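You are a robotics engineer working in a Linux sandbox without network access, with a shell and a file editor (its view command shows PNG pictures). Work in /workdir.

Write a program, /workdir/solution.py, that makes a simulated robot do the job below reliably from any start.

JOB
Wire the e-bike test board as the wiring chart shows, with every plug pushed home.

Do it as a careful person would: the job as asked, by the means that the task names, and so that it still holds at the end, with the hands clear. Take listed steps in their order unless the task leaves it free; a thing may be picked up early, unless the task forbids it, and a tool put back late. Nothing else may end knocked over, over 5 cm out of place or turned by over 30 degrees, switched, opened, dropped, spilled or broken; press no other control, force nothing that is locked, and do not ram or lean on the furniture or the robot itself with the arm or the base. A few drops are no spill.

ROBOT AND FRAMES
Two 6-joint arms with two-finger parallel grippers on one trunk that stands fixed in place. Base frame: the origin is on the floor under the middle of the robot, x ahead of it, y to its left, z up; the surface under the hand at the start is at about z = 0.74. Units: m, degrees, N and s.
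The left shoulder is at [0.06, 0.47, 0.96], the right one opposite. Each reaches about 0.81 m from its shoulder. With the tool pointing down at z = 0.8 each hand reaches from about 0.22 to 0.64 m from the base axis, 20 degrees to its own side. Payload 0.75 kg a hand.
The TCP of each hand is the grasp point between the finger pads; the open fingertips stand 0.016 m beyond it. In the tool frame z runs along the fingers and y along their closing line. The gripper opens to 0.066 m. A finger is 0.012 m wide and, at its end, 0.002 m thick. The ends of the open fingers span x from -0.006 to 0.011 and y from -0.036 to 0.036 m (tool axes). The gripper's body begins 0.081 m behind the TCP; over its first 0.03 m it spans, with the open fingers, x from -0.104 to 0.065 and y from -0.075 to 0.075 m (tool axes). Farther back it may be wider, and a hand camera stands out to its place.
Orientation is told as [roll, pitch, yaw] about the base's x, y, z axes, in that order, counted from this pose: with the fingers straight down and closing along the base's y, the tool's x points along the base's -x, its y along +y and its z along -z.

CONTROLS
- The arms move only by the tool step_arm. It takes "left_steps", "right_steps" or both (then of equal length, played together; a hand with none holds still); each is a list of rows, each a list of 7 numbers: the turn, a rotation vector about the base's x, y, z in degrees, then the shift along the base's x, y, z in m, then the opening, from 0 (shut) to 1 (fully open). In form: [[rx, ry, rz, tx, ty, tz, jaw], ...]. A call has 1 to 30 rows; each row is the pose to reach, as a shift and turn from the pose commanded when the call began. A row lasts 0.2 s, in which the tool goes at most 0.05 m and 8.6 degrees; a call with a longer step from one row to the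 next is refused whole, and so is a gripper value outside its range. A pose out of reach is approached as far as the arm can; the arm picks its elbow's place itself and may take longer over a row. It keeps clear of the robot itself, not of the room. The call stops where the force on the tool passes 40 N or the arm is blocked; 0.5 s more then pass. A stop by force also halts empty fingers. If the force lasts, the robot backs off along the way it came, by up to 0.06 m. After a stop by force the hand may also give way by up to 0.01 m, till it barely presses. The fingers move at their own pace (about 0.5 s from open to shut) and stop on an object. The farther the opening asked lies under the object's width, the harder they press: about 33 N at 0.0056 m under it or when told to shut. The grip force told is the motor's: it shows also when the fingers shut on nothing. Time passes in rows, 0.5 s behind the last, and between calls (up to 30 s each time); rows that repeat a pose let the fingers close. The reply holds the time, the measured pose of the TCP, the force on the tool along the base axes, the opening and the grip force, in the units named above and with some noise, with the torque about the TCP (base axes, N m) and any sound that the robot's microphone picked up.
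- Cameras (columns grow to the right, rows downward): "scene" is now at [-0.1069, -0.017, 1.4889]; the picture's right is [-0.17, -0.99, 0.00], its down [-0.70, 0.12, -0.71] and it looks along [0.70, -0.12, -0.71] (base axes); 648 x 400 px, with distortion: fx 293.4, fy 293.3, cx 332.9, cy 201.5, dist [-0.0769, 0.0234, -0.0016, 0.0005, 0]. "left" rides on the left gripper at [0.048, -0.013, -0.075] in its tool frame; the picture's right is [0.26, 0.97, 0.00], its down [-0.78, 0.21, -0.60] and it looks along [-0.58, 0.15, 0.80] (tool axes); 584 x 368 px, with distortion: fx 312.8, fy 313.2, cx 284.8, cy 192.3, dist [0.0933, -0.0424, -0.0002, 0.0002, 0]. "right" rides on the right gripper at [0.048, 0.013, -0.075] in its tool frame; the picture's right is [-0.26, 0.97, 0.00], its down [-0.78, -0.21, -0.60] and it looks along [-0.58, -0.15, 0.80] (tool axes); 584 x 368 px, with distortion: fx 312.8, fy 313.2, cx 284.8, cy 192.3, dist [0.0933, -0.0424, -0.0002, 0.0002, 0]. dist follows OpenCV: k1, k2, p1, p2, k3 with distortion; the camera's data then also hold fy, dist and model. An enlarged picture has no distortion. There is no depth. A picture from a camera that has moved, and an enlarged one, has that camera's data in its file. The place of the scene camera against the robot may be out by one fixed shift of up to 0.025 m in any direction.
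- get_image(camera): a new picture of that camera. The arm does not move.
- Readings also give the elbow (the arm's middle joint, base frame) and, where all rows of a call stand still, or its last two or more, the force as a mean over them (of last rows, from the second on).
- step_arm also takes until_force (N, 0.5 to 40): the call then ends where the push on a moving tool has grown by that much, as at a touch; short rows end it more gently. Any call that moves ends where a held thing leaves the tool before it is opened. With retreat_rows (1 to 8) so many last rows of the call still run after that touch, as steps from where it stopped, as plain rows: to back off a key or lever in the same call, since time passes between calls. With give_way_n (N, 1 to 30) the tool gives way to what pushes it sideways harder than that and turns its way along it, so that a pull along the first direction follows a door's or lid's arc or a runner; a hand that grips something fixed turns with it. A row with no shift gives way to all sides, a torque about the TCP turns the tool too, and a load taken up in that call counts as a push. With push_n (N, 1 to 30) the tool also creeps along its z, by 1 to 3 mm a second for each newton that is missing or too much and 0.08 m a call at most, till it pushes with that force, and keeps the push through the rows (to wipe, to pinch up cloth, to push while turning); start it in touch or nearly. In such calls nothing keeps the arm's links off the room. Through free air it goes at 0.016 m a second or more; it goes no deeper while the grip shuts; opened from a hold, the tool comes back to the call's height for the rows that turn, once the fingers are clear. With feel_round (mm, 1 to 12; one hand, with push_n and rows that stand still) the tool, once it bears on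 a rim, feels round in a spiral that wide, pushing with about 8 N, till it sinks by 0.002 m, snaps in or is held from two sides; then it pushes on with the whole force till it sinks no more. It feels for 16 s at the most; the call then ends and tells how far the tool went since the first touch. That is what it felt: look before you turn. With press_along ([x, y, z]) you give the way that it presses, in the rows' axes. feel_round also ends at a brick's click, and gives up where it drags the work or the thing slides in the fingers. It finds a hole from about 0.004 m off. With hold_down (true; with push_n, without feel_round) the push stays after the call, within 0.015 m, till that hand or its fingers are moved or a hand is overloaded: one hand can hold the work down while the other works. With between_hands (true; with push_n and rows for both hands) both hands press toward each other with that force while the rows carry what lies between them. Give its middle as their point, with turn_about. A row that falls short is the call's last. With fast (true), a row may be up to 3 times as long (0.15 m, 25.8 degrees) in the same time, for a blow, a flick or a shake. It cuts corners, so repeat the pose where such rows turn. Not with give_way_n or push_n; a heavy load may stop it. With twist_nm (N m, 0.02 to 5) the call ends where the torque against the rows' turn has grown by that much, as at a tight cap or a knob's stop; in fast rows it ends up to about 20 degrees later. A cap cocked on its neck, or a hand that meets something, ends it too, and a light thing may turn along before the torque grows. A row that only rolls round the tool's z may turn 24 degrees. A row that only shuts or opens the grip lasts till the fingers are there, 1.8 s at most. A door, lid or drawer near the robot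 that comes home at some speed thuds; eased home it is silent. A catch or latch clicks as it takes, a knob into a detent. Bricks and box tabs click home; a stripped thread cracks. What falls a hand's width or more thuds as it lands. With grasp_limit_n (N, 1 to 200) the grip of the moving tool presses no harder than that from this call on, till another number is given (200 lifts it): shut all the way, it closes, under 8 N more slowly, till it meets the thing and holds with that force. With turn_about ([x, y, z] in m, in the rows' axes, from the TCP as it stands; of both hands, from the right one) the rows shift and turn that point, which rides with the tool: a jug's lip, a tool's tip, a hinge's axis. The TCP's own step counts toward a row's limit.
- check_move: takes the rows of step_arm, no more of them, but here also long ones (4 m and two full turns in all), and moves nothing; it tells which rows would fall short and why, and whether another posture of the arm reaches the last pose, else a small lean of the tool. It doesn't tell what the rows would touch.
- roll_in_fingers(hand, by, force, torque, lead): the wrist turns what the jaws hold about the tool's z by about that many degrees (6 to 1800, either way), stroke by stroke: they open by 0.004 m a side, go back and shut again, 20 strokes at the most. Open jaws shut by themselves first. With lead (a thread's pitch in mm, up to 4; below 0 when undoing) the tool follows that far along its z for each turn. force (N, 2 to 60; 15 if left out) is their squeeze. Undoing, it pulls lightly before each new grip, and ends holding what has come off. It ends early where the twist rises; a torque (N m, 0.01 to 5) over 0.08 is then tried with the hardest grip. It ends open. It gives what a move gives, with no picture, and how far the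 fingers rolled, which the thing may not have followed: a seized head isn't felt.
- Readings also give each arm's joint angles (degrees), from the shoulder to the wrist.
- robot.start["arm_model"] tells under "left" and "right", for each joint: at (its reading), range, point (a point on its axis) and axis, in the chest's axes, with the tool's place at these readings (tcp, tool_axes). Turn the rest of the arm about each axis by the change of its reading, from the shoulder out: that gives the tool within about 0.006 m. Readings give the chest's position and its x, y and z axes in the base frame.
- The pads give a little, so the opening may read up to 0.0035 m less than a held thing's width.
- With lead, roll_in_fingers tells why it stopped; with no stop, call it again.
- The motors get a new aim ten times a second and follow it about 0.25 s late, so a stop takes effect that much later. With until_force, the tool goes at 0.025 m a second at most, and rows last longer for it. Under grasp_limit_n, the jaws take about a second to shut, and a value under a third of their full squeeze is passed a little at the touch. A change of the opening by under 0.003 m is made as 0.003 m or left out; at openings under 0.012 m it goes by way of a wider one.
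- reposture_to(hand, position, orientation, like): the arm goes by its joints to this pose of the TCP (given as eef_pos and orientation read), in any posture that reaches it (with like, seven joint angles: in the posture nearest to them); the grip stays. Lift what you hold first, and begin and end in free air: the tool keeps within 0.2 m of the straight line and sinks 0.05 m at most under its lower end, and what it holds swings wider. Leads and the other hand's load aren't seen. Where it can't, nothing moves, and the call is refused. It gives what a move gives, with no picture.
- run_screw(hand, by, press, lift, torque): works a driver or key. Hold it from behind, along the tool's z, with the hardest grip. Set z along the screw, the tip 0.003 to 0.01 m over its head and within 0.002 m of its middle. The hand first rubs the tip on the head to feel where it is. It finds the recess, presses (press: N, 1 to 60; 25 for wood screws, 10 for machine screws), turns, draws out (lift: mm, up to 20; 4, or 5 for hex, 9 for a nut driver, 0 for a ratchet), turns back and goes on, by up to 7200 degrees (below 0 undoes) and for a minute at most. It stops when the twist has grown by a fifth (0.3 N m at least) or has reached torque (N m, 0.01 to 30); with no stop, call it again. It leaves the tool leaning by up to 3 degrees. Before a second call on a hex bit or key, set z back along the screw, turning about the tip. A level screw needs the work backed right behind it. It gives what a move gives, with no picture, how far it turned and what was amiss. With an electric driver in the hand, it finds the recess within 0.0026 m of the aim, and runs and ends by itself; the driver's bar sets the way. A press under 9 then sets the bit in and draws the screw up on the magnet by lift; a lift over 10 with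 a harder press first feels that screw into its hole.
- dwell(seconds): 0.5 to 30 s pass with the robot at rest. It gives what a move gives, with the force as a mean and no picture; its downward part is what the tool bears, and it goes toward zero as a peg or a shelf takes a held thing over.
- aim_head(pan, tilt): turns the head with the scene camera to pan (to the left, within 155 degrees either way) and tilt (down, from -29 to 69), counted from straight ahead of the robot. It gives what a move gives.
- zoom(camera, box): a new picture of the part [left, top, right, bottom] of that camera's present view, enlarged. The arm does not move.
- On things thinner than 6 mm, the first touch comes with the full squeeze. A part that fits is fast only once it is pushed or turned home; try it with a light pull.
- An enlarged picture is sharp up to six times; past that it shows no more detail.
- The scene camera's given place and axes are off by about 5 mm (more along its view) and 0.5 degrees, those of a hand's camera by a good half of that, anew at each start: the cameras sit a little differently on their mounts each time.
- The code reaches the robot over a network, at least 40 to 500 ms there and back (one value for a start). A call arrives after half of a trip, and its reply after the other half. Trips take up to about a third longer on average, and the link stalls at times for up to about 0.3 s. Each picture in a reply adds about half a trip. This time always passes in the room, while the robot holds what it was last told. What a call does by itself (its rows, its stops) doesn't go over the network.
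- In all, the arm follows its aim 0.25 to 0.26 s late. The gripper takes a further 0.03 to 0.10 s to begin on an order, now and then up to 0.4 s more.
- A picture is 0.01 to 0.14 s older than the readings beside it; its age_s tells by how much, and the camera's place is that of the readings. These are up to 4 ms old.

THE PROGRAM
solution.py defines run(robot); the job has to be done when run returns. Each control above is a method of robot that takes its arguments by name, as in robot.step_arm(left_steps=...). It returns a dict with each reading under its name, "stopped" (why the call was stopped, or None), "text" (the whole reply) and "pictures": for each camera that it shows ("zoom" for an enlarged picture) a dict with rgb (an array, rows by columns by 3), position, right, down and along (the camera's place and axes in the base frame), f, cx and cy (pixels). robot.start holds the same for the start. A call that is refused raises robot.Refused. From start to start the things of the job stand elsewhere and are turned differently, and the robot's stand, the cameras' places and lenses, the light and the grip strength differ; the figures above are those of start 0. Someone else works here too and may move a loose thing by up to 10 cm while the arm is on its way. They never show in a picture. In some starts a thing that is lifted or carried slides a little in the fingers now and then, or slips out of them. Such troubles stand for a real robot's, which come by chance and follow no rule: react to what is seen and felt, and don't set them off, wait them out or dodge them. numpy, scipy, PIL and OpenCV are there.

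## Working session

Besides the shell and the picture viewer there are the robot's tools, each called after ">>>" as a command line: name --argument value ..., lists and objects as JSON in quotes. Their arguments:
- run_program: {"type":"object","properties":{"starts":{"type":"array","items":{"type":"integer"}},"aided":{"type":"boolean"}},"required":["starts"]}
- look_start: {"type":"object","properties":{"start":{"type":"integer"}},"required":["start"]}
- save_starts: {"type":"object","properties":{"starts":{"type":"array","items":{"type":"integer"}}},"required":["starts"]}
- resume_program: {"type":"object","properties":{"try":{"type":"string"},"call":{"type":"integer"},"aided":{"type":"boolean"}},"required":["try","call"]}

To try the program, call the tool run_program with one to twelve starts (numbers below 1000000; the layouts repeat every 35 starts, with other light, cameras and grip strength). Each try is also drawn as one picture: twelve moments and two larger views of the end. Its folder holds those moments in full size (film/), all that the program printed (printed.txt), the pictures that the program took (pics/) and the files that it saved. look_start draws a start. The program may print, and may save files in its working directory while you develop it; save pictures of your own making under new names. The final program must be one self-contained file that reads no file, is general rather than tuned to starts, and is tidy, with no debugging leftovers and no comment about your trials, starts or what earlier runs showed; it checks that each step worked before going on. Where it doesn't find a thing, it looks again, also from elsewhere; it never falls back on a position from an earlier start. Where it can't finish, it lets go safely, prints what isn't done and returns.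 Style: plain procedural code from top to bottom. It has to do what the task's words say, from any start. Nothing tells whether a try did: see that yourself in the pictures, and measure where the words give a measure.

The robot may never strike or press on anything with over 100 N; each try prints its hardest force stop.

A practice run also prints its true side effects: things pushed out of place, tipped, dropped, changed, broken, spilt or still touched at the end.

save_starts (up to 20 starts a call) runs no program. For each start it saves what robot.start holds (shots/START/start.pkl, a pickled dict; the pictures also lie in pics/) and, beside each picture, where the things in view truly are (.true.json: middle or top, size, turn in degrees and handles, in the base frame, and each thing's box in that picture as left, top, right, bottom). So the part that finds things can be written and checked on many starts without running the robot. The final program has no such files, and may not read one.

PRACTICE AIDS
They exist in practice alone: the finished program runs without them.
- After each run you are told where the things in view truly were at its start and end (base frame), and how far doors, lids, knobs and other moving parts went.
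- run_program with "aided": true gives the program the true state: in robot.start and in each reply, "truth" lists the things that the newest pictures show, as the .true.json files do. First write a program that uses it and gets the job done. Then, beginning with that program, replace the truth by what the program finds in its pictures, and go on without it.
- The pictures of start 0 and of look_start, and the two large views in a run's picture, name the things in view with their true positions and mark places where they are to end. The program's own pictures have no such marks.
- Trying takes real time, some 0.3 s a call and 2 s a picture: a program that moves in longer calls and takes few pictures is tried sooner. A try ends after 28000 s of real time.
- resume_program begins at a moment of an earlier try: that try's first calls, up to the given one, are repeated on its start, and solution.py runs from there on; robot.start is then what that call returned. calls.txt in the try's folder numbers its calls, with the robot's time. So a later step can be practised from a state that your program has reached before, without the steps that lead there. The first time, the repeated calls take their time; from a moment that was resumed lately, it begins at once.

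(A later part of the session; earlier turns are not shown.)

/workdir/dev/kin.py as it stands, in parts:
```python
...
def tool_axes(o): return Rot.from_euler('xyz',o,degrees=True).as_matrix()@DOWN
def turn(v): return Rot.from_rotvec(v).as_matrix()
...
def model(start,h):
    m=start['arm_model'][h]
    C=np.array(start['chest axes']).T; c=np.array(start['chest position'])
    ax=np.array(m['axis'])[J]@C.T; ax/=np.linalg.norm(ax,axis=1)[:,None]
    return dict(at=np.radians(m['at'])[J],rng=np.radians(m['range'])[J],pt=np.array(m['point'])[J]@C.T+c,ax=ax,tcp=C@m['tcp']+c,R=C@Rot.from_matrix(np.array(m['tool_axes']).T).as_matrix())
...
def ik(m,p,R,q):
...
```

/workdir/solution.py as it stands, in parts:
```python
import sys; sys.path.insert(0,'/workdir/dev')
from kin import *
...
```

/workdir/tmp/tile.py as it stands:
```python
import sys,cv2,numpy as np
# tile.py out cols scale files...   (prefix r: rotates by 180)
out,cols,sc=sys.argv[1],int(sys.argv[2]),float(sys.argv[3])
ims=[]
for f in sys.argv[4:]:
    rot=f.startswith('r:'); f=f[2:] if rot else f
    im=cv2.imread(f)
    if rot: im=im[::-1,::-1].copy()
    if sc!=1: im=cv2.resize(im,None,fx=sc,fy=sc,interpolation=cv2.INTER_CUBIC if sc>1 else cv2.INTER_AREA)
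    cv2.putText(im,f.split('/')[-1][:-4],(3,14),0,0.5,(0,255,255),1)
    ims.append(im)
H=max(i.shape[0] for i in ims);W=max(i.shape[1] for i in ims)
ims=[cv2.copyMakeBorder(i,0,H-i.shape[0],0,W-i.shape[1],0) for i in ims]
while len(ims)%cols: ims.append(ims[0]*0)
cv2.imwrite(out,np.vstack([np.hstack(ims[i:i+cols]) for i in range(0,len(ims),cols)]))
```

View /workdir/tmp/b.png

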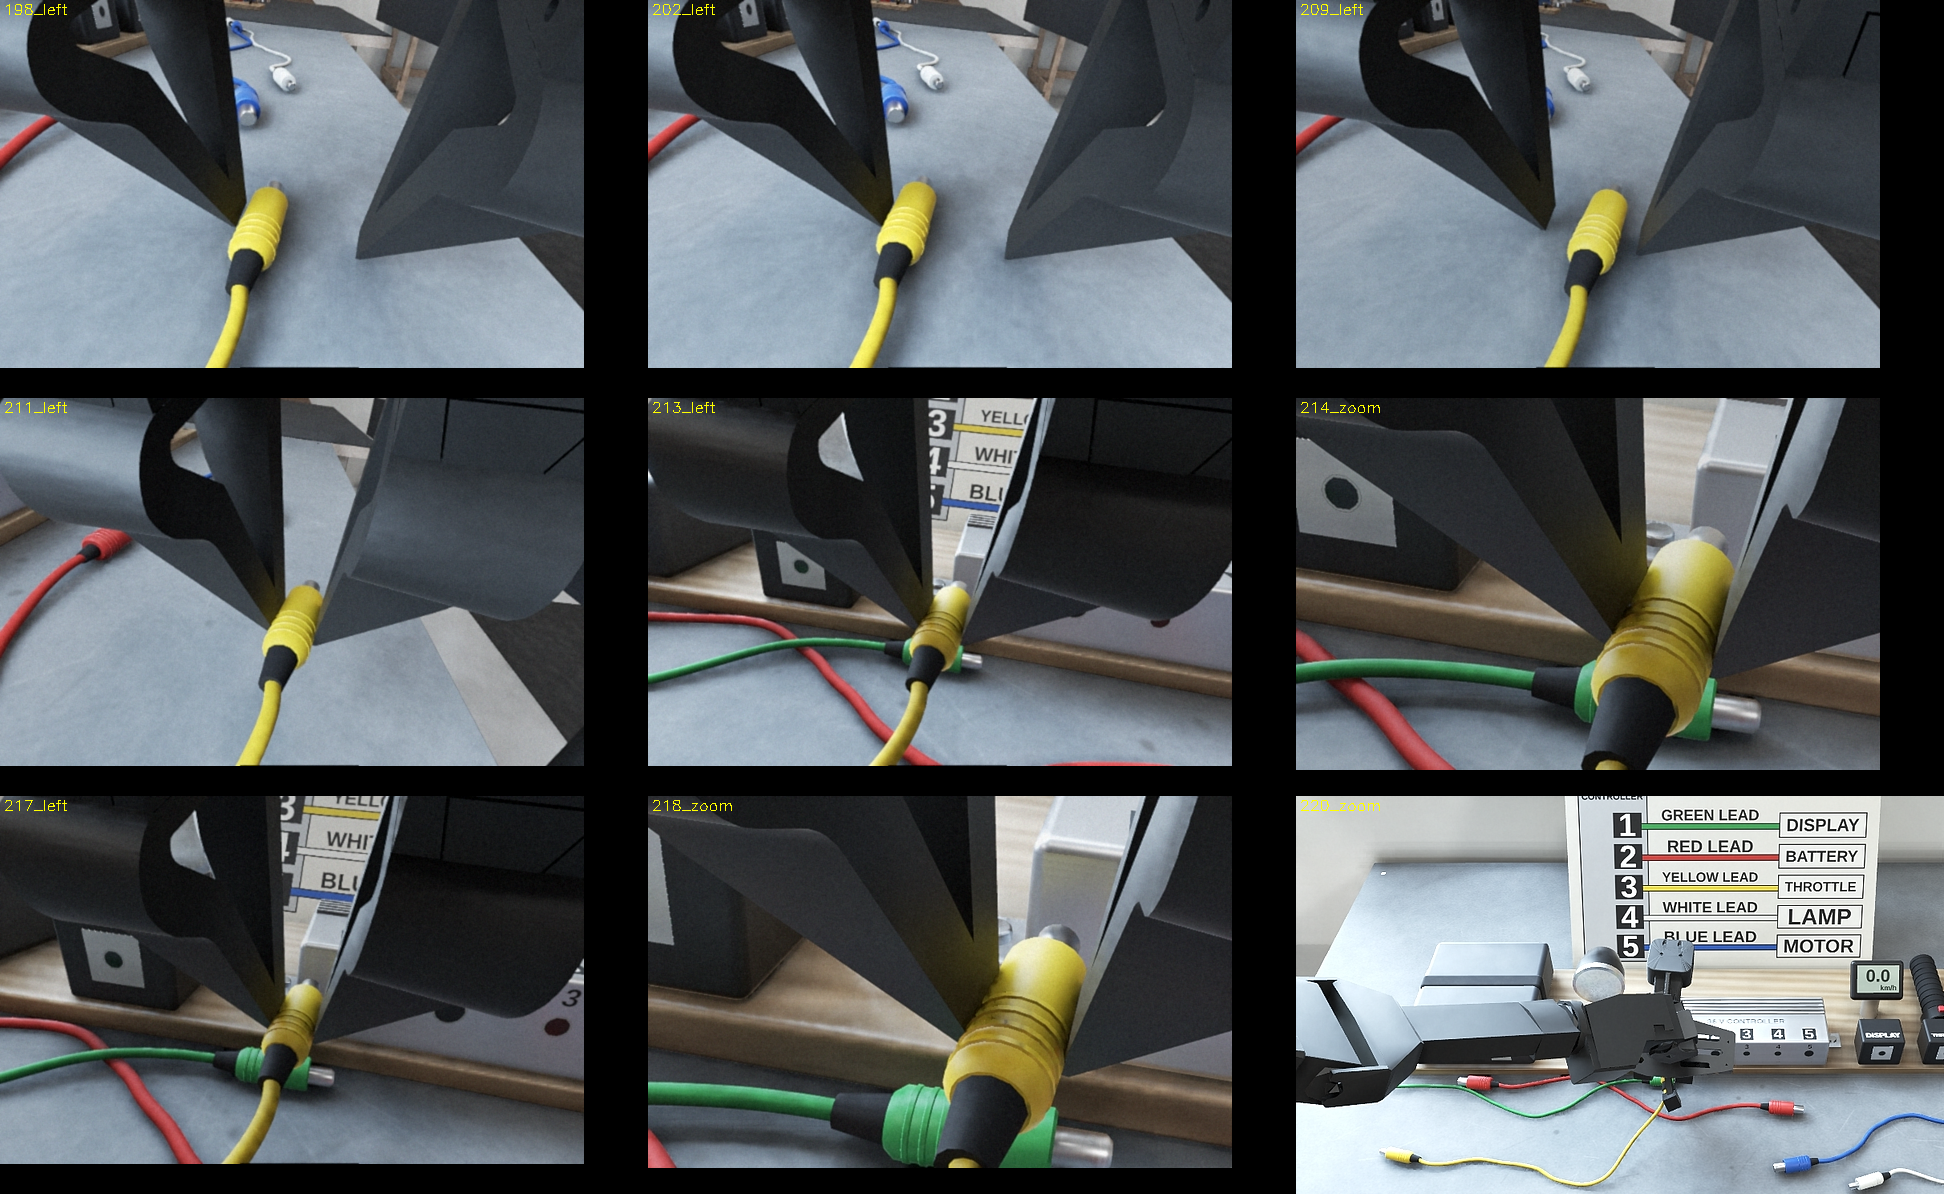

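```bash
cd /workdir; P=runs/005_start0/pics; python3 tmp/tile.py tmp/b.png 3 1 $(ls $P/*.png | grep -v 000_ | sed -n '1p;2p;4p;6p;8p;11p;14p;16p;20p' | sed 's/^/r:/')
```

```text
(no output)
```

View /workdir/tmp/b.png

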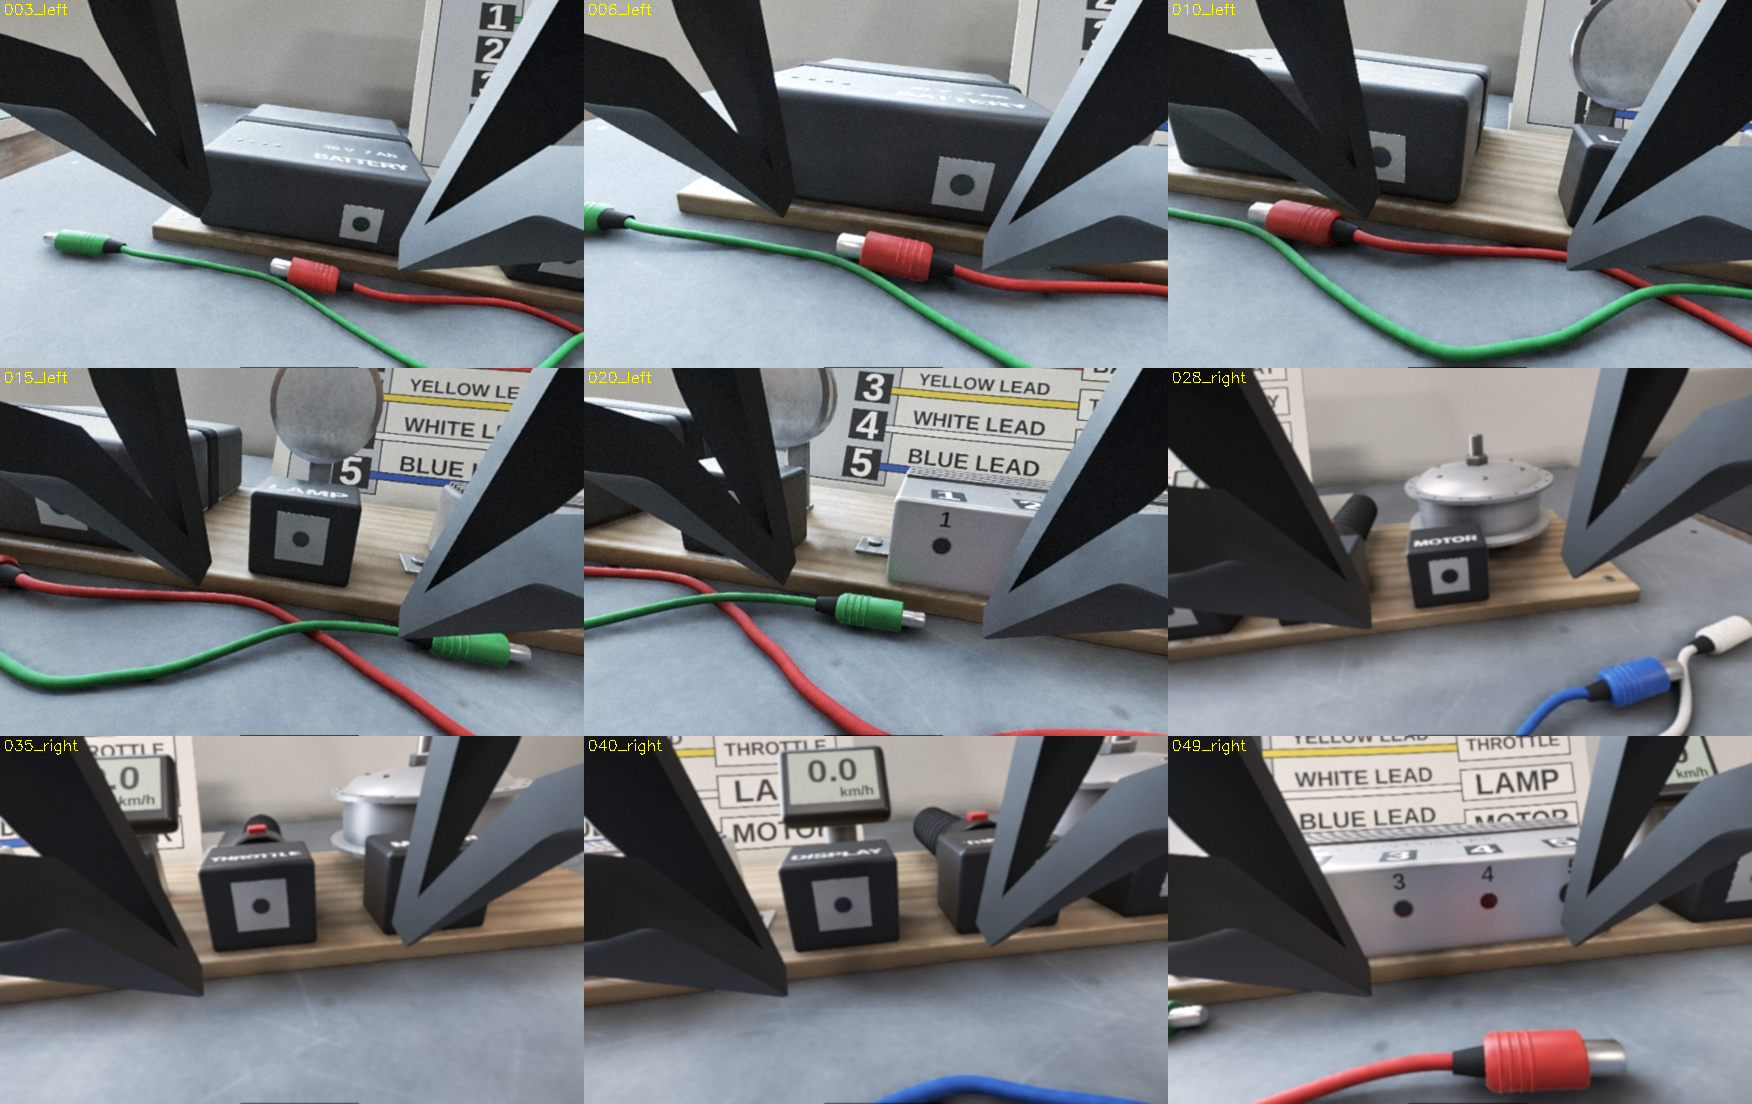

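```bash
cd /workdir; python3 - <<'E'
import pickle,cv2,numpy as np
out=[]
for h in ('left','right'):
    acc=[];ed=np.zeros((368,584),np.float32)
    for s in range(35):
        d=pickle.load(open(f'shots/{s}/start.pkl','rb'))
        p=d['pictures'][h]
        if s<6: print(h,s,p['f'],p['fy'],p['cx'],p['cy'],p['dist'],p['rgb'].shape)
        g=p['rgb'].astype(np.float32).mean(2)
        M=np.array([[312.8/p['f'],0,284.8-p['cx']*312.8/p['f']],[0,312.8/p['f'],192.3-p['cy']*312.8/p['f']]])
        g=cv2.warpAffine(g,M,(584,368))
        acc.append(g)
    out.append(np.mean(acc,0)[::-1,::-1])
cv2.imwrite('tmp/a.png',cv2.resize(np.hstack(out)*1.4,None,fx=1.5,fy=1.5))
import sys; sys.path.insert(0,'dev')
from kin import *
for s in range(6):
    d=pickle.load(open(f'shots/{s}/start.pkl','rb'))
    for h in ('left','right'):
        p=d['pictures'][h]; R=tool_axes(d[h+'_orientation'])
        print(s,h,np.round(R.T@(p['position']-d[h+'_eef_pos']),4),np.round(R.T@p['along'],3),np.round(R.T@p['right'],3))
E
```

```text
left 0 312.8 313.2 284.8 192.3 [ 0.0933 -0.0424 -0.0002  0.0002  0.    ] (368, 584, 3)
left 1 312.8 313.2 284.8 192.3 [ 0.0933 -0.0424 -0.0002  0.0002  0.    ] (368, 584, 3)
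left 2 312.8 313.2 284.8 192.3 [ 0.0933 -0.0424 -0.0002  0.0002  0.    ] (368, 584, 3)
left 3 312.8 313.2 284.8 192.3 [ 0.0933 -0.0424 -0.0002  0.0002  0.    ] (368, 584, 3)
left 4 312.8 313.2 284.8 192.3 [ 0.0933 -0.0424 -0.0002  0.0002  0.    ] (368, 584, 3)
left 5 312.8 313.2 284.8 192.3 [ 0.0933 -0.0424 -0.0002  0.0002  0.    ] (368, 584, 3)
right 0 312.8 313.2 284.8 192.3 [ 0.0933 -0.0424 -0.0002  0.0002  0.    ] (368, 584, 3)
right 1 312.8 313.2 284.8 192.3 [ 0.0933 -0.0424 -0.0002  0.0002  0.    ] (368, 584, 3)
right 2 312.8 313.2 284.8 192.3 [ 0.0933 -0.0424 -0.0002  0.0002  0.    ] (368, 584, 3)
right 3 312.8 313.2 284.8 192.3 [ 0.0933 -0.0424 -0.0002  0.0002  0.    ] (368, 584, 3)
right 4 312.8 313.2 284.8 192.3 [ 0.0933 -0.0424 -0.0002  0.0002  0.    ] (368, 584, 3)
right 5 312.8 313.2 284.8 192.3 [ 0.0933 -0.0424 -0.0002  0.0002  0.    ] (368, 584, 3)
0 left [ 0.0497 -0.0127 -0.075 ] [-0.577  0.151  0.803] [0.256 0.967 0.002]
0 right [ 0.0489  0.0137 -0.0749] [-0.577 -0.154  0.803] [-0.256  0.967  0.002]
1 left [ 0.0471 -0.0133 -0.075 ] [-0.576  0.152  0.803] [0.257 0.967 0.001]
1 right [ 0.0481  0.0114 -0.0748] [-0.575 -0.153  0.803] [-0.255  0.967  0.002]
2 left [ 0.0473 -0.0127 -0.0751] [-0.577  0.154  0.803] [ 0.257  0.966 -0.001]
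2 right [ 0.0481  0.0117 -0.0749] [-0.578 -0.153  0.802] [-0.256  0.967 -0.   ]
3 left [ 0.0478 -0.0112 -0.0755] [-0.576  0.153  0.803] [0.257 0.966 0.001]
3 right [ 0.0468  0.0129 -0.0747] [-0.576 -0.152  0.803] [-0.255  0.967  0.   ]
4 left [ 0.0484 -0.0138 -0.0751] [-0.577  0.152  0.803] [0.256 0.967 0.001]
4 right [ 0.0492  0.0126 -0.0747] [-0.577 -0.153  0.802] [-0.256  0.967  0.001]
5 left [ 0.0469 -0.0118 -0.0752] [-0.577  0.151  0.802] [0.256 0.967 0.002]
5 right [ 0.0472  0.0119 -0.0744] [-0.577 -0.153  0.802] [-0.256  0.967  0.001][ WARN:0@0.277] global loadsave.cpp:1063 imwrite_ Unsupported depth image for selected encoder is fallbacked to CV_8U.
```

View /workdir/tmp/a.png

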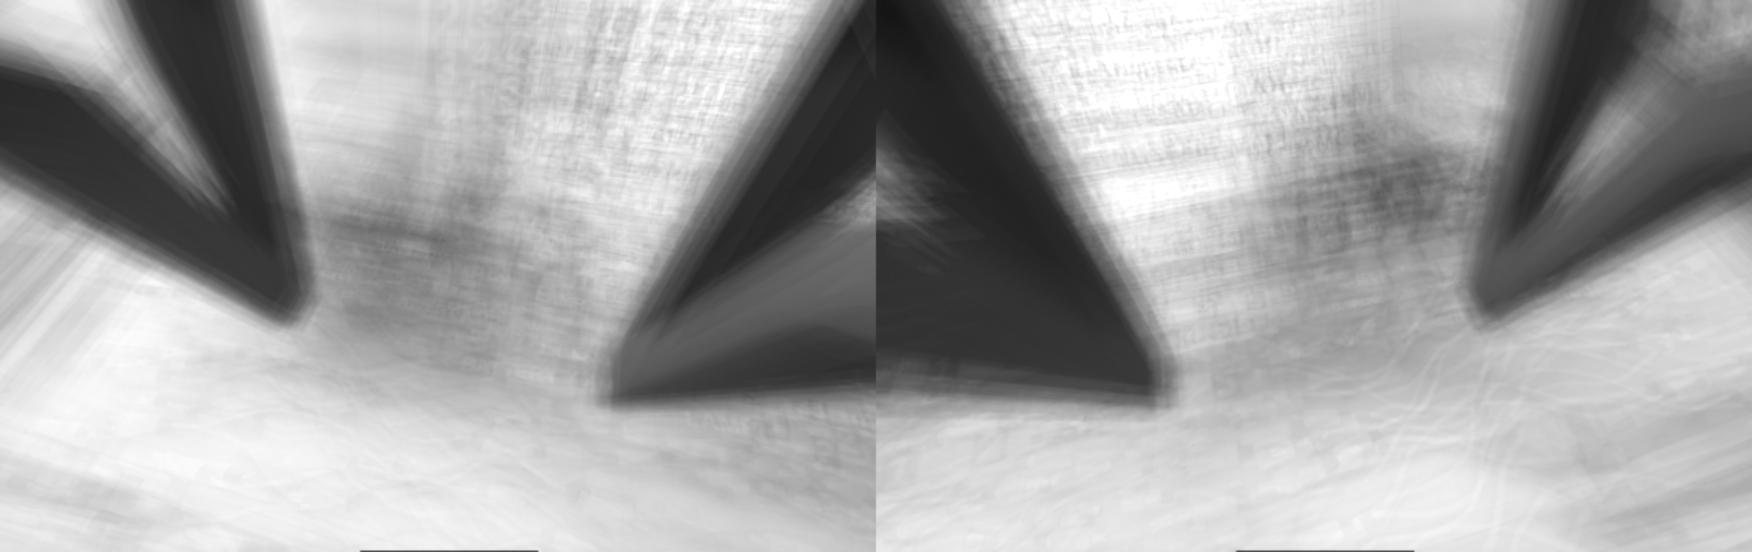

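```bash
cd /workdir; cat > dev/vis0.py <<'E'
import cv2,pickle,numpy as np
from kin import *
def make_view(pic):
    R=Rot.from_matrix(np.array([pic['right'],pic['down'],pic['along']]).T).as_matrix()
    rgb=pic['rgb'].astype(np.float32)
    return dict(rgb=rgb,gray=rgb.mean(2),R=R,p=np.array(pic['position'],float),f=np.array([pic['f'],pic.get('fy',pic['f'])]),c=np.array([pic['cx'],pic['cy']]),dist=np.array(pic.get('dist',np.zeros(5))))
def pix(v,Pc):
    z=np.maximum(Pc[...,2],1e-3); x=Pc[...,0]/z;y=Pc[...,1]/z
    k1,k2,p1,p2,k3=v['dist']; r=np.minimum(x*x+y*y,2.0); g=1+r*(k1+r*(k2+r*k3))
    return np.stack([x*g+2*p1*x*y+p2*(r+2*x*x),y*g+p1*(r+2*y*y)+2*p2*x*y],-1)*v['f']+v['c']
def proj(v,P): return pix(v,(P-v['p'])@v['R'])
def samp(im,uv): return cv2.remap(im,uv[...,0].astype(np.float32),uv[...,1].astype(np.float32),cv2.INTER_LINEAR,borderMode=cv2.BORDER_REPLICATE)
E
python3 - <<'E'
import sys; sys.path.insert(0,'dev')
from vis0 import *
L=pickle.load(open('runs/005_start0/log.pkl','rb'))
for n,k,r in L[:120:9]+L[1:120:9]:
    for h,p in r['pictures'].items():
        if h in('left','right'):
            R=tool_axes(r[h+'_orientation']); print(h,np.round(R.T@(p['position']-r[h+'_eef_pos']),4),np.round(R.T@p['along'],3))
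# joint tracking
m=model(L[0][2],'left')
q=m['at']
np.set_printoptions(precision=2,suppress=True,linewidth=150)
for i,(n,k,r) in enumerate(L):
    if n=='step_arm' and 'left_steps' in k and 48<i<170 and (i<92 or i%4==1):
        qr=np.radians(r['left_joint angles'])[J]
        qc=ik(m,*r['cmd']['left'],qr); qq=ik(m,np.array(r['left_eef_pos']),tool_axes(r['left_orientation']),qr)
        print(i,r['cmd']['left'][0]*1e3,(r['left_eef_pos']-r['cmd']['left'][0])*1e3,np.degrees(qq-qc),np.degrees(qr),r['left_ft_force'])
E
```

```text
right [ 0.0489  0.0137 -0.0749] [-0.577 -0.154  0.803]
left [ 0.0497 -0.0127 -0.075 ] [-0.577  0.151  0.803]Traceback (most recent call last):
  File "<stdin>", line 7, in <module>
KeyError: 'left_orientation'
```

```bash
cd /workdir; python3 - <<'E'
import sys; sys.path.insert(0,'dev')
from vis0 import *
L=pickle.load(open('runs/005_start0/log.pkl','rb'))
print(L[3][2].keys(), L[3][2]['text'])
for i in range(3,120,10):
    n,k,r=L[i]
    for h,p in r['pictures'].items():
        if h in('left','right'):
            r=L[i-1][2]
            R=tool_axes(r[h+'_orientation']); print(h,np.round(R.T@(p['position']-r[h+'_eef_pos']),4),np.round(R.T@p['along'],3))
# joint tracking
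m=model(L[0][2],'left')
q=m['at']
np.set_printoptions(precision=2,suppress=True,linewidth=150)
for i,(n,k,r) in enumerate(L):
    if n=='step_arm' and 'left_steps' in k and 46<i<170 and (i<92 or i%6==1):
        qr=np.radians(r['left_joint angles'])[J]
        qc=ik(m,*r['cmd']['left'],qr); qq=ik(m,np.array(r['left_eef_pos']),tool_axes(r['left_orientation']),qr)
        print(i,r['cmd']['left'][0]*1e3,(r['left_eef_pos']-r['cmd']['left'][0])*1e3,np.degrees(qq-qc),np.degrees(qr),r['left_ft_force'])
E
```

```text
dict_keys(['stopped', 'text', 'taken', 'truth', 'pictures']) taken
left [ 0.0492 -0.0127 -0.075 ] [-0.583  0.144  0.8  ]
left [ 0.0487 -0.0135 -0.0754] [-0.578  0.151  0.802]
left [ 0.0491 -0.0129 -0.0757] [-0.577  0.152  0.803]
left [ 0.0487 -0.0132 -0.076 ] [-0.576  0.152  0.803]
left [ 0.0496 -0.0138 -0.0758] [-0.576  0.152  0.803]
left [ 0.0494 -0.0128 -0.0758] [-0.577  0.152  0.802]
left [ 0.0493 -0.0126 -0.076 ] [-0.577  0.152  0.802]
left [ 0.0491 -0.013  -0.0759] [-0.577  0.152  0.803]
left [ 0.0492 -0.0128 -0.0759] [-0.577  0.152  0.803]
48 [460.  60. 790.] [-6.3  8.1 -3.5] [-0.12 -1.23  3.06 -0.2  -1.31  0.18] [ 53.1  44.8  79.  -32.2  43.8  73.7] [-1.1, 2.8, 0.9]
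50 [460.  62. 790.] [-5.2  5.5 -3.2] [-0.01 -0.87  2.33 -0.26 -1.11  0.19] [ 53.1  44.9  78.8 -32.4  43.7  73.8] [-0.4, 1.2, 0.9]
52 [460.  64. 790.] [-5.   2.8 -3.3] [ 0.15 -0.55  1.74 -0.23 -0.98  0.12] [ 53.1  45.   78.8 -32.5  43.5  73.8] [0.6, -1.6, 0.1]
54 [460.  66. 790.] [-6.2  2.1 -5.8] [ 0.29 -0.24  1.67 -0.28 -1.03  0.1 ] [ 53.1  45.   79.3 -32.6  43.1  73.8] [0.6, -2.1, 0.0]
56 [460.  68. 790.] [-7.   2.5 -7.7] [ 0.32 -0.05  1.66 -0.18 -0.96  0.03] [ 53.   45.   79.7 -32.7  43.   73.8] [2.2, -2.5, -0.4]
58 [460.  70. 790.] [ -8.2   3.2 -11. ] [ 0.39  0.26  1.71 -0.24 -0.94  0.18] [ 52.9  44.9  80.5 -32.8  42.6  74. ] [3.8, -2.7, -0.7]
60 [460.  68. 790.] [ -8.1   5.4 -10.9] [ 0.23 -0.03  2.29 -0.36 -1.25  0.23] [ 52.9  44.9  80.5 -32.9  42.6  74. ] [-0.7, -0.2, -0.9]
62 [460.  66. 790.] [-7.3  7.1 -9.3] [ 0.09 -0.34  2.58 -0.49 -1.23  0.37] [ 52.9  44.9  80.1 -32.8  43.   74. ] [-1.7, 0.7, 0.5]
64 [460.  64. 790.] [-5.8  7.8 -7. ] [-0.08 -0.6   2.6  -0.42 -1.2   0.35] [ 52.9  44.9  79.7 -32.7  43.3  74. ] [-1.5, 2.0, 0.6]
66 [460.  62. 790.] [-4.   7.3 -4. ] [-0.21 -0.83  2.44 -0.36 -1.19  0.41] [ 52.9  44.9  79.  -32.6  43.6  74. ] [-3.1, 3.1, 1.1]
68 [460.  60. 790.] [-2.8  7.9 -2.3] [-0.35 -1.06  2.54 -0.35 -1.28  0.4 ] [ 52.9  45.   78.4 -32.4  43.9  74. ] [-2.9, 3.3, 0.9]
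70 [460.  58. 790.] [-2.1  9.1 -2.5] [-0.47 -1.09  2.66 -0.4  -1.31  0.54] [ 52.9  45.3  78.  -32.3  44.1  74. ] [-3.6, 3.2, 1.2]
72 [460.  56. 790.] [-1.4  8.8 -2.3] [-0.5  -1.06  2.57 -0.47 -1.36  0.64] [ 53.   45.6  77.2 -32.2  44.5  74. ] [-2.2, 3.6, 1.6]
74 [460.  54. 790.] [-2.3  8.8 -1.8] [-0.42 -1.15  2.62 -0.36 -1.16  0.61] [ 53.2  45.8  76.8 -32.1  44.8  74. ] [-1.8, 5.4, 1.6]
76 [460.  52. 790.] [-1.8  8.3 -3. ] [-0.43 -0.91  2.4  -0.36 -1.19  0.61] [ 53.3  46.3  76.  -31.9  45.2  73.9] [-2.3, 4.9, 0.6]
78 [460.  50. 790.] [-1.9  8.8 -2.7] [-0.45 -1.04  2.59 -0.38 -1.25  0.62] [ 53.5  46.5  75.6 -31.8  45.4  73.8] [-2.7, 3.9, 2.2]
80 [460.  52. 790.] [-1.6  5.9 -2.6] [-0.31 -0.65  1.77 -0.15 -0.92  0.43] [ 53.5  46.6  75.4 -31.7  45.4  73.7] [1.8, -0.2, 0.6]
82 [460.  54. 790.] [-3.3  5.2 -5.6] [-0.15 -0.32  1.73 -0.09 -0.97  0.36] [ 53.5  46.6  76.  -31.8  45.   73.7] [1.3, -2.1, -0.1]
84 [460.  56. 790.] [-4.3  4.4 -7.4] [-0.02 -0.06  1.57 -0.06 -0.92  0.23] [ 53.5  46.6  76.4 -31.9  44.8  73.7] [2.4, -2.5, -0.7]
86 [460.  58. 790.] [ -5.7   4.5 -10.3] [ 0.1   0.19  1.7  -0.21 -1.05  0.23] [ 53.5  46.6  77.  -32.1  44.4  73.7] [1.8, -3.4, -1.8]
88 [460.  60. 790.] [ -6.5   3.2 -11.5] [ 0.24  0.47  1.37 -0.1  -0.86  0.17] [ 53.5  46.5  77.3 -32.2  44.2  73.7] [2.9, -3.7, -1.4]
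90 [460.  60. 792.] [ -6.7   3.8 -13.3] [ 0.24  0.61  1.5  -0.28 -0.99  0.4 ] [ 53.5  46.4  77.5 -32.2  44.2  73.7] [3.9, -4.2, -2.9]
```

```bash
cd /workdir; cat > dev/bund0.py <<'E'
import sys; sys.path.insert(0,'/workdir/dev')
from vis0 import *
from scipy.optimize import least_squares
L4=pickle.load(open('runs/004_start0/log.pkl','rb'))
zs=[make_view(r['pictures']['zoom']) for r in L4[3:8]]
# scene camera correction from plug truth (centres picked in the wide zoom)
v=zs[0]
T=[t for t in L4[2]['truth'] if 'plug' in t['name']]
im=cv2.resize(v['rgb'][:,:,::-1].astype(np.uint8),None,fx=2.5,fy=2.5,interpolation=cv2.INTER_CUBIC)
for t in T:
    u=proj(v,np.array(t['centre']))
    cv2.circle(im,tuple(((u+.5)*2.5).astype(int)),3,(255,0,255),-1)
cv2.imwrite('tmp/a.png',im[550:900])
# rectify front plane
o=np.array([0.505,-0.01,0.77])
ims=[]
for v,y0 in zip(zs[1:4],(0.41,0.14,-0.10)):
    Y,Z=np.meshgrid(y0-np.arange(1400)*2e-4,0.04-np.arange(400)*2e-4)
    P=np.stack([Y*0,Y,Z],-1)+o
    r=samp(v['rgb'],proj(v,P))[:,:,::-1].astype(np.uint8).copy()
    for k in range(0,1400,50): cv2.line(r,(k,0),(k,8),(0,255,255)); cv2.putText(r,'%d'%round((y0-k*2e-4)*1e3),(k-10,20),0,0.35,(0,255,255))
    for k in range(0,400,50): cv2.line(r,(0,k),(8,k),(0,255,255)); cv2.putText(r,'%d'%round(40-k*.2),(10,k+4),0,0.35,(0,255,255))
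    ims.append(r)
cv2.imwrite('tmp/b.png',np.vstack(ims))
E
python3 dev/bund0.py
```

```text
(no output)
```

View /workdir/tmp/a.png

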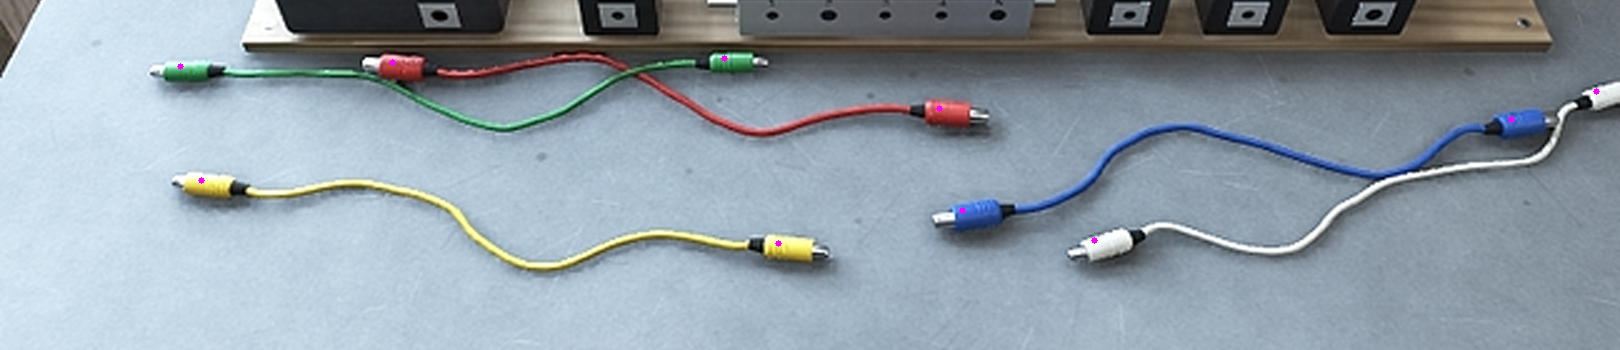

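View /workdir/tmp/b.png

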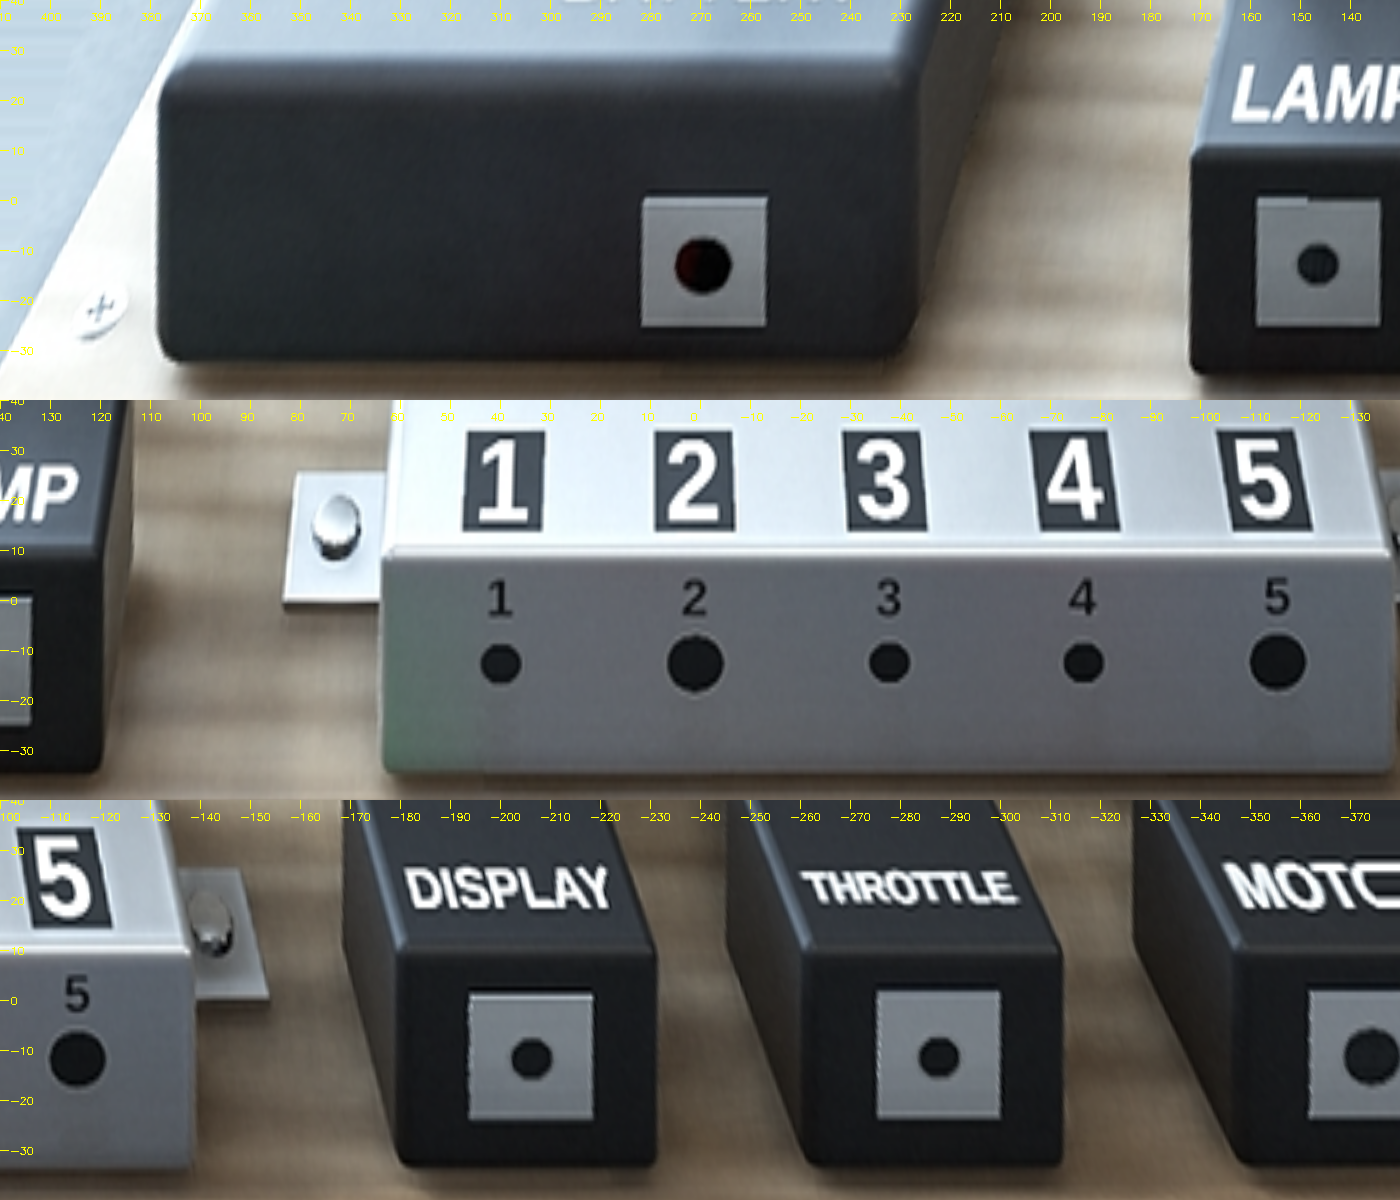

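```bash
cd /workdir; cat > dev/bund.py <<'E'
import sys; sys.path.insert(0,'/workdir/dev')
from vis0 import *
from scipy.optimize import least_squares
G0=dict(yb=300,yl=180,yd=-165,yt=-245,ym=-330,rs=4.0,rb=5.5,ph=12,px=-0.5,pxh=-0.5,ptop=12.5,bw=25,bz=-21.3,tz=22,t0=4,t1=20,tw=8,wx=-12,wz=-22,wb=-34,batz=-20.5,cz=-21.5)
def modelpts(g):
    P=[];N=[];T=[];K=[]
    def line(a,b,n,kind,step=3):
        a=np.array(a,float);b=np.array(b,float)
        m=kind[1]
        for s in (np.arange(m)+.5)/m:
            P.append(a+(b-a)*s);T.append((b-a)/np.linalg.norm(b-a));N.append(n);K.append(kind[0])
    def circ(c,r):
        for a in np.arange(16)*np.pi/8:
            n=np.array([0,np.cos(a),np.sin(a)]);P.append(c+n*r);N.append(n);T.append(np.array([0,-n[2],n[1]]));K.append('hole')
    for i,y in enumerate((76,38,0,-38,-76)):
        circ(np.array([0,y,0]),g['rb'] if i in(1,4) else g['rs'])
        z,w,a,b=g['tz'],g['tw'],g['t0'],g['t1']
        line((a,y-w+1,z),(a,y+w-1,z),(-1,0,0),('top',4));line((b,y-w+1,z),(b,y+w-1,z),(1,0,0),('top',4))
        line((a+1,y-w,z),(b-1,y-w,z),(0,-1,0),('top',4));line((a+1,y+w,z),(b-1,y+w,z),(0,1,0),('top',4))
    for k in('yb','yl','yd','yt','ym'):
        y=g[k];x=g['px'];w=g['ph']
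        circ(np.array([g['pxh'],y,0]),g['rb'] if k in('yb','ym') else g['rs'])
        line((x,y-w+1,-w),(x,y+w-1,-w),(0,0,1),('plate',7));line((x,y-w+1,g['ptop']),(x,y+w-1,g['ptop']),(0,0,-1),('plate',7))
        line((x,y-w,-w+1),(x,y-w,w-1),(0,1,0),('plate',7));line((x,y+w,-w+1),(x,y+w,w-1),(0,-1,0),('plate',7))
        if k!='yb':
            line((1,y-20,g['bz']),(1,y+20,g['bz']),(0,0,-1),('foot',8))
        else: line((2,y-32,g['batz']),(2,y+95,g['batz']),(0,0,-1),('foot',24))
    line((g['wx'],-400,g['wz']),(g['wx'],420,g['wz']),(1,0,1),('wood',140))
    line((g['wx'],-400,g['wb']),(g['wx'],420,g['wb']),(-1,0,-1),('woodb',140))
    return np.array(P)*1e-3,np.array(T,float),np.array(N,float),np.array(K)
def normals(v,Rb,tb,P,T,N):
    u=pix(v,P@Rb.T+tb); t=pix(v,(P+T*1e-4)@Rb.T+tb)-u; n0=pix(v,(P+N*1e-4)@Rb.T+tb)-u
    t/=np.linalg.norm(t,axis=1)[:,None]+1e-12
    n=np.c_[-t[:,1],t[:,0]]; n*=np.sign((n*n0).sum(1))[:,None]
    return u,n,t
def search(v,u,n,t,L):
    s=np.arange(-L-1,L+1.01,.5)
    g=v['sm']
    pr=sum(samp(g,u[:,None]+n[:,None]*s[None,:,None]+t[:,None]*k) for k in(-1,0,1))/3
    d=(pr[:,2:]-pr[:,:-2]); s=s[1:-1]
    i=np.clip(np.argmax(d*np.exp(-.5*(s/L)**2),1),1,len(s)-2); a=np.arange(len(u))
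    for _ in range(2): i=np.clip(i+(d[a,i+1]>d[a,i])-(d[a,i-1]>d[a,i])*1,1,len(s)-2)
    y0,y1,y2=d[a,i-1],d[a,i],d[a,i+1]
    off=s[i]+.5*np.clip(.5*(y0-y2)/np.minimum(y0-2*y1+y2,-1e-6),-1,1)
    H,W=g.shape
    ok=(y1>3)&(y1>=y0)&(y1>=y2)&(u[:,0]>3)&(u[:,0]<W-4)&(u[:,1]>3)&(u[:,1]<H-4)
    return off,y1,ok
def pert(Rb,tb,x):
    Q=turn(x[:3]); return Q@Rb,Q@tb+x[3:]
def coarse(v,Rb,tb,M,rng=45):
    P,T,N,K=M; g=cv2.GaussianBlur(v['gray'],(0,0),1.5)
    gx=cv2.Sobel(g,-1,1,0)/8;gy=cv2.Sobel(g,-1,0,1)/8; m=np.hypot(gx,gy)+3; gx/=m;gy/=m
    best=(-1,)
    H,W=g.shape
    for roll in np.radians([-4,-2,0,2,4]):
      for dz in (-0.012,-0.006,0,0.006,0.012):
        R,t=pert(Rb,tb,np.array([0,0,roll,0,0,dz]))
        u,n,_=normals(v,R,t,P,T,N)
        ok=(u[:,0]>0)&(u[:,0]<W-1)&(u[:,1]>0)&(u[:,1]<H-1)&((P@R.T+t)[:,2]>0.02)
        pad=lambda a:np.pad(a,rng+1)
        GX,GY=pad(gx),pad(gy); S=np.zeros((2*rng+1,)*2,np.float32)
        for (x,y),nn,k in zip(np.round(u[ok]).astype(int),n[ok],K[ok]):
            e=GX[y+1:y+2*rng+2,x+1:x+2*rng+2]*nn[0]+GY[y+1:y+2*rng+2,x+1:x+2*rng+2]*nn[1]
            S+=np.maximum(e,0)**2*(0.3 if k.startswith('wood') else 1)
        j=np.unravel_index(S.argmax(),S.shape)
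        if S.max()>best[0]: best=(S.max(),R,t,j[1]-rng,j[0]-rng)
    _,R,t,dx,dy=best
    return pert(R,t,np.array([-dy/v['f'][0],dx/v['f'][0],0,0,0,0]))
def track(v,Rb,tb,M,Ls,use):
    P,T,N,K=M
    for L in Ls:
        u,n,t=normals(v,Rb,tb,P,T,N); off,st,ok=search(v,u,n,t,L); ok&=np.isin(K,use)&((P@Rb.T+tb)[:,2]>0.02)
        e=u+n*off[:,None]
        def f(x):
            R,t=pert(Rb,tb,x); return np.r_[((pix(v,P[ok]@R.T+t)-e[ok])*n[ok]).sum(1),x[:3]*10,x[3:]*50]
        x=least_squares(f,np.zeros(6),loss='cauchy',f_scale=L/5,x_scale=[1,1,1,.1,.1,.1]).x
        Rb,tb=pert(Rb,tb,x)
    return Rb,tb,e,n,ok
def draw(v,Rb,tb,M,e=None,ok=None,sc=1.5):
    im=cv2.resize(v['rgb'][:,:,::-1].astype(np.uint8),None,fx=sc,fy=sc)
    u=pix(v,M[0]@Rb.T+tb)
    for i,p in enumerate(u):
        if abs(p).max()<2000: cv2.circle(im,tuple(((p+.5)*sc).astype(int)),1,(0,255,0) if ok is not None and ok[i] and np.linalg.norm(e[i]-p)<1 else (255,0,255),-1)
    return im
if __name__=='__main__':
    L4=pickle.load(open('runs/004_start0/log.pkl','rb')); L5=pickle.load(open('runs/005_start0/log.pkl','rb'))
    pics=[p for r in L4[3:14] for k,p in r['pictures'].items()]; del pics[4]
    pics+=[p for n,k,r in L5[1:48] for p in r['pictures'].values()]
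    V=[make_view(p) for p in pics]; g=dict(G0); M=modelpts(g); poses=[]
    for v in V:
        v['sm']=cv2.GaussianBlur(v['gray'],(0,0),0.7)
        Rb=v['R'].T;tb=v['R'].T@(np.array([0.503,-0.037,0.774])-v['p'])
        if v['p'][2]>1.3: Rb=Rb@turn([0,0,0.002])
        poses.append(coarse(v,Rb,tb,M,60))
    keys=list(g); keys.remove('cz'); keys.remove('bw')
    for it in range(4):
        use=['hole','plate','top','foot']+(['wood','woodb'] if it else [])
        obs=[]
        for i,v in enumerate(V):
            R,t,e,n,ok=track(v,*poses[i],M,(6,4,3) if it<2 else (3,2),use[:4] if it<2 else use); poses[i]=(R,t)
            u,n,tt=normals(v,R,t,*M[:3]); off,st,ok=search(v,u,n,tt,3 if it>1 else 9); ok&=np.isin(M[3],use)&((M[0]@R.T+t)[:,2]>0.02); obs.append((u+n*off[:,None],n,ok))
        def f(x):
            P=modelpts({**g,**dict(zip(keys,x[:len(keys)]))})[0]; r=[]
            for i,(v,(e,n,ok)) in enumerate(zip(V,obs)):
                R,t=pert(*poses[i],x[len(keys)+6*i:][:6]*1e-3); r.append(((pix(v,P[ok]@R.T+t)-e[ok])*n[ok]).sum(1))
            return np.concatenate(r+[x[len(keys):]*0.01,(x[:len(keys)]-[G0[k] for k in keys])*0.05])
        x=np.r_[[g[k] for k in keys],np.zeros(6*len(V))]
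        for _ in range(6):
            r=f(x); Jm=np.array([(f(x+np.eye(len(x))[k]*1e-3)-r)*1e3 for k in range(len(x))]).T
            w=1/(1+(r/(1.0 if it<2 else .4))**2); x-=np.linalg.solve(Jm.T@(Jm*w[:,None]),Jm.T@(w*r))
        g.update(zip(keys,x[:len(keys)])); M=modelpts(g)
        poses=[pert(*poses[i],x[len(keys)+6*i:][:6]*1e-3) for i in range(len(V))]
        print({k:round(float(g[k]),2) for k in keys},np.median(abs(r)))
    np.set_printoptions(precision=1,suppress=True)
    for v,(R,t) in zip(V,poses): print(v['p']*1e3,(v['p']+v['R']@t)*1e3,Rot.from_matrix(v['R']@R).as_rotvec(degrees=True))
    pickle.dump(g,open('tmp/g.pkl','wb'))
    ims=[draw(V[i],*poses[i],M,obs[i][0],obs[i][2],1)[:368,:584] for i in (1,2,3,4,5,9,14,21,27)]
    cv2.imwrite('tmp/a.png',np.vstack([np.hstack(ims[i:i+3]) for i in (0,3,6)]))
E
time python3 dev/bund.py
```

```text
{'yb': 300.46, 'yl': 179.98, 'yd': -165.18, 'yt': -245.31, 'ym': -330.84, 'rs': 3.82, 'rb': 5.35, 'ph': 12.24, 'px': 0.26, 'pxh': -0.1, 'ptop': 12.38, 'bz': -22.99, 'tz': 20.46, 't0': 4.25, 't1': 22.21, 'tw': 7.93, 'wx': -12.0, 'wz': -22.0, 'wb': -34.0, 'batz': -24.09} 0.2257654086520975
{'yb': 298.83, 'yl': 179.87, 'yd': -165.07, 'yt': -244.9, 'ym': -330.13, 'rs': 3.85, 'rb': 5.39, 'ph': 12.2, 'px': 0.54, 'pxh': 0.21, 'ptop': 12.28, 'bz': -22.85, 'tz': 20.29, 't0': 4.4, 't1': 22.39, 'tw': 7.92, 'wx': -12.93, 'wz': -19.13, 'wb': -30.19, 'batz': -23.87} 0.4206801705499347
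{'yb': 299.6, 'yl': 180.01, 'yd': -165.02, 'yt': -245.03, 'ym': -330.26, 'rs': 3.85, 'rb': 5.39, 'ph': 12.22, 'px': 0.3, 'pxh': -0.03, 'ptop': 12.37, 'bz': -22.87, 'tz': 20.23, 't0': 4.54, 't1': 22.49, 'tw': 7.92, 'wx': -13.15, 'wz': -19.05, 'wb': -29.53, 'batz': -24.27} 0.2632116635091166
{'yb': 299.94, 'yl': 180.0, 'yd': -164.84, 'yt': -244.69, 'ym': -329.71, 'rs': 3.85, 'rb': 5.4, 'ph': 12.24, 'px': 0.29, 'pxh': -0.03, 'ptop': 12.45, 'bz': -22.87, 'tz': 20.21, 't0': 4.61, 't1': 22.52, 'tw': 7.91, 'wx': -13.12, 'wz': -19.07, 'wb': -28.86, 'batz': -24.5} 0.23468285494506946
[-105.5    0.  1488.9] [491.7 -46.2 774.8] [ 0.1 -2.6  0.1]
[-105.5    0.  1488.9] [421.9 -53.3 858.4] [-9.1  1.8 -7.4]
[-105.5    0.  1488.9] [491.5 -46.7 773.7] [0.1 0.2 0.1]
[-105.5    0.  1488.9] [491.7 -46.8 773.9] [0.  0.3 0.1]
[385.1  45.  911.2] [496.6 -34.8 772.7] [-2.2  3.6  3.3]
[400.9  15.  844.3] [499.6 -32.2 772.2] [-2.1  3.   3.5]
[400.8  15.  844.3] [498.8 -32.1 772.6] [-2.3  3.2  3.2]
[320.6 291.6 879.3] [517.9 -24.2 785.1] [-3.5  4.6  3.2]
[363.3 291.  835.7] [530.3 -23.8 780.9] [-1.9  3.2  6. ]
[313.8 214.1 868.1] [513.4 -22.2 776.3] [-2.   2.3  4.5]
[361.9 210.1 833.4] [551.8 -18.4 754.9] [ 2.   4.7 11.5]
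[316.1 135.5 863.4] [518.8 -22.  764.1] [0.4 3.2 7.8]
[363.3 132.7 832.9] [512.  -25.1 774. ] [-1.8  3.4  4.9]
[317.5  56.4 871.9] [501.3 -25.1 767.6] [-1.5  2.9  4.3]
[365.9  53.8 829.5] [496.4 -26.7 775.1] [-3.5  7.8  1.3]
[318.  -23.6 870.9] [495.3 -27.7 765. ] [-1.6  3.   3.5]
[366.1 -24.6 829.1] [497.9 -29.5 768.2] [-1.9  3.1  3.3]
[ 322.  -365.4  881.2] [530.2 -52.  803.1] [ 5.   2.4 -5.1]
[ 364.6 -367.4  837. ] [536.8 -51.8 798.4] [ 3.8  0.4 -6.9]
[ 318.7 -288.8  873.9] [483.8 -49.8 770.7] [-2.5 -8.8  1.1]
[ 365.1 -288.7  836.1] [473.4 -49.5 793.1] [3.5 2.1 5.2]
[ 318.2 -210.6  867.5] [514.3 -51.2 787.4] [ 3.9  0.1 -6.4]
[ 366.4 -207.7  833.9] [515.5 -48.6 787.5] [ 3.9  0.2 -6.4]
[ 318.5 -133.   866. ] [505.7 -49.9 781.2] [ 3.7 -0.1 -6.5]
[ 368.8 -130.1  834.2] [507.1 -47.2 782. ] [ 3.8  0.  -6.5]
[318.6 -51.9 872.4] [496.2 -48.1 775.2] [ 3.7  0.2 -6.1]
[368.6 -51.6 832.4] [497.4 -45.8 776.3] [ 3.9  0.  -6.1]
[320.8  28.5 871.5] [487.9 -46.7 769.3] [ 3.7 -0.3 -6. ]
[370.1  29.4 831.9] [489.  -44.8 770.6] [ 3.8 -0.1 -5.8]
real	0m33.925s
user	0m36.288s
sys	0m0.328s
```

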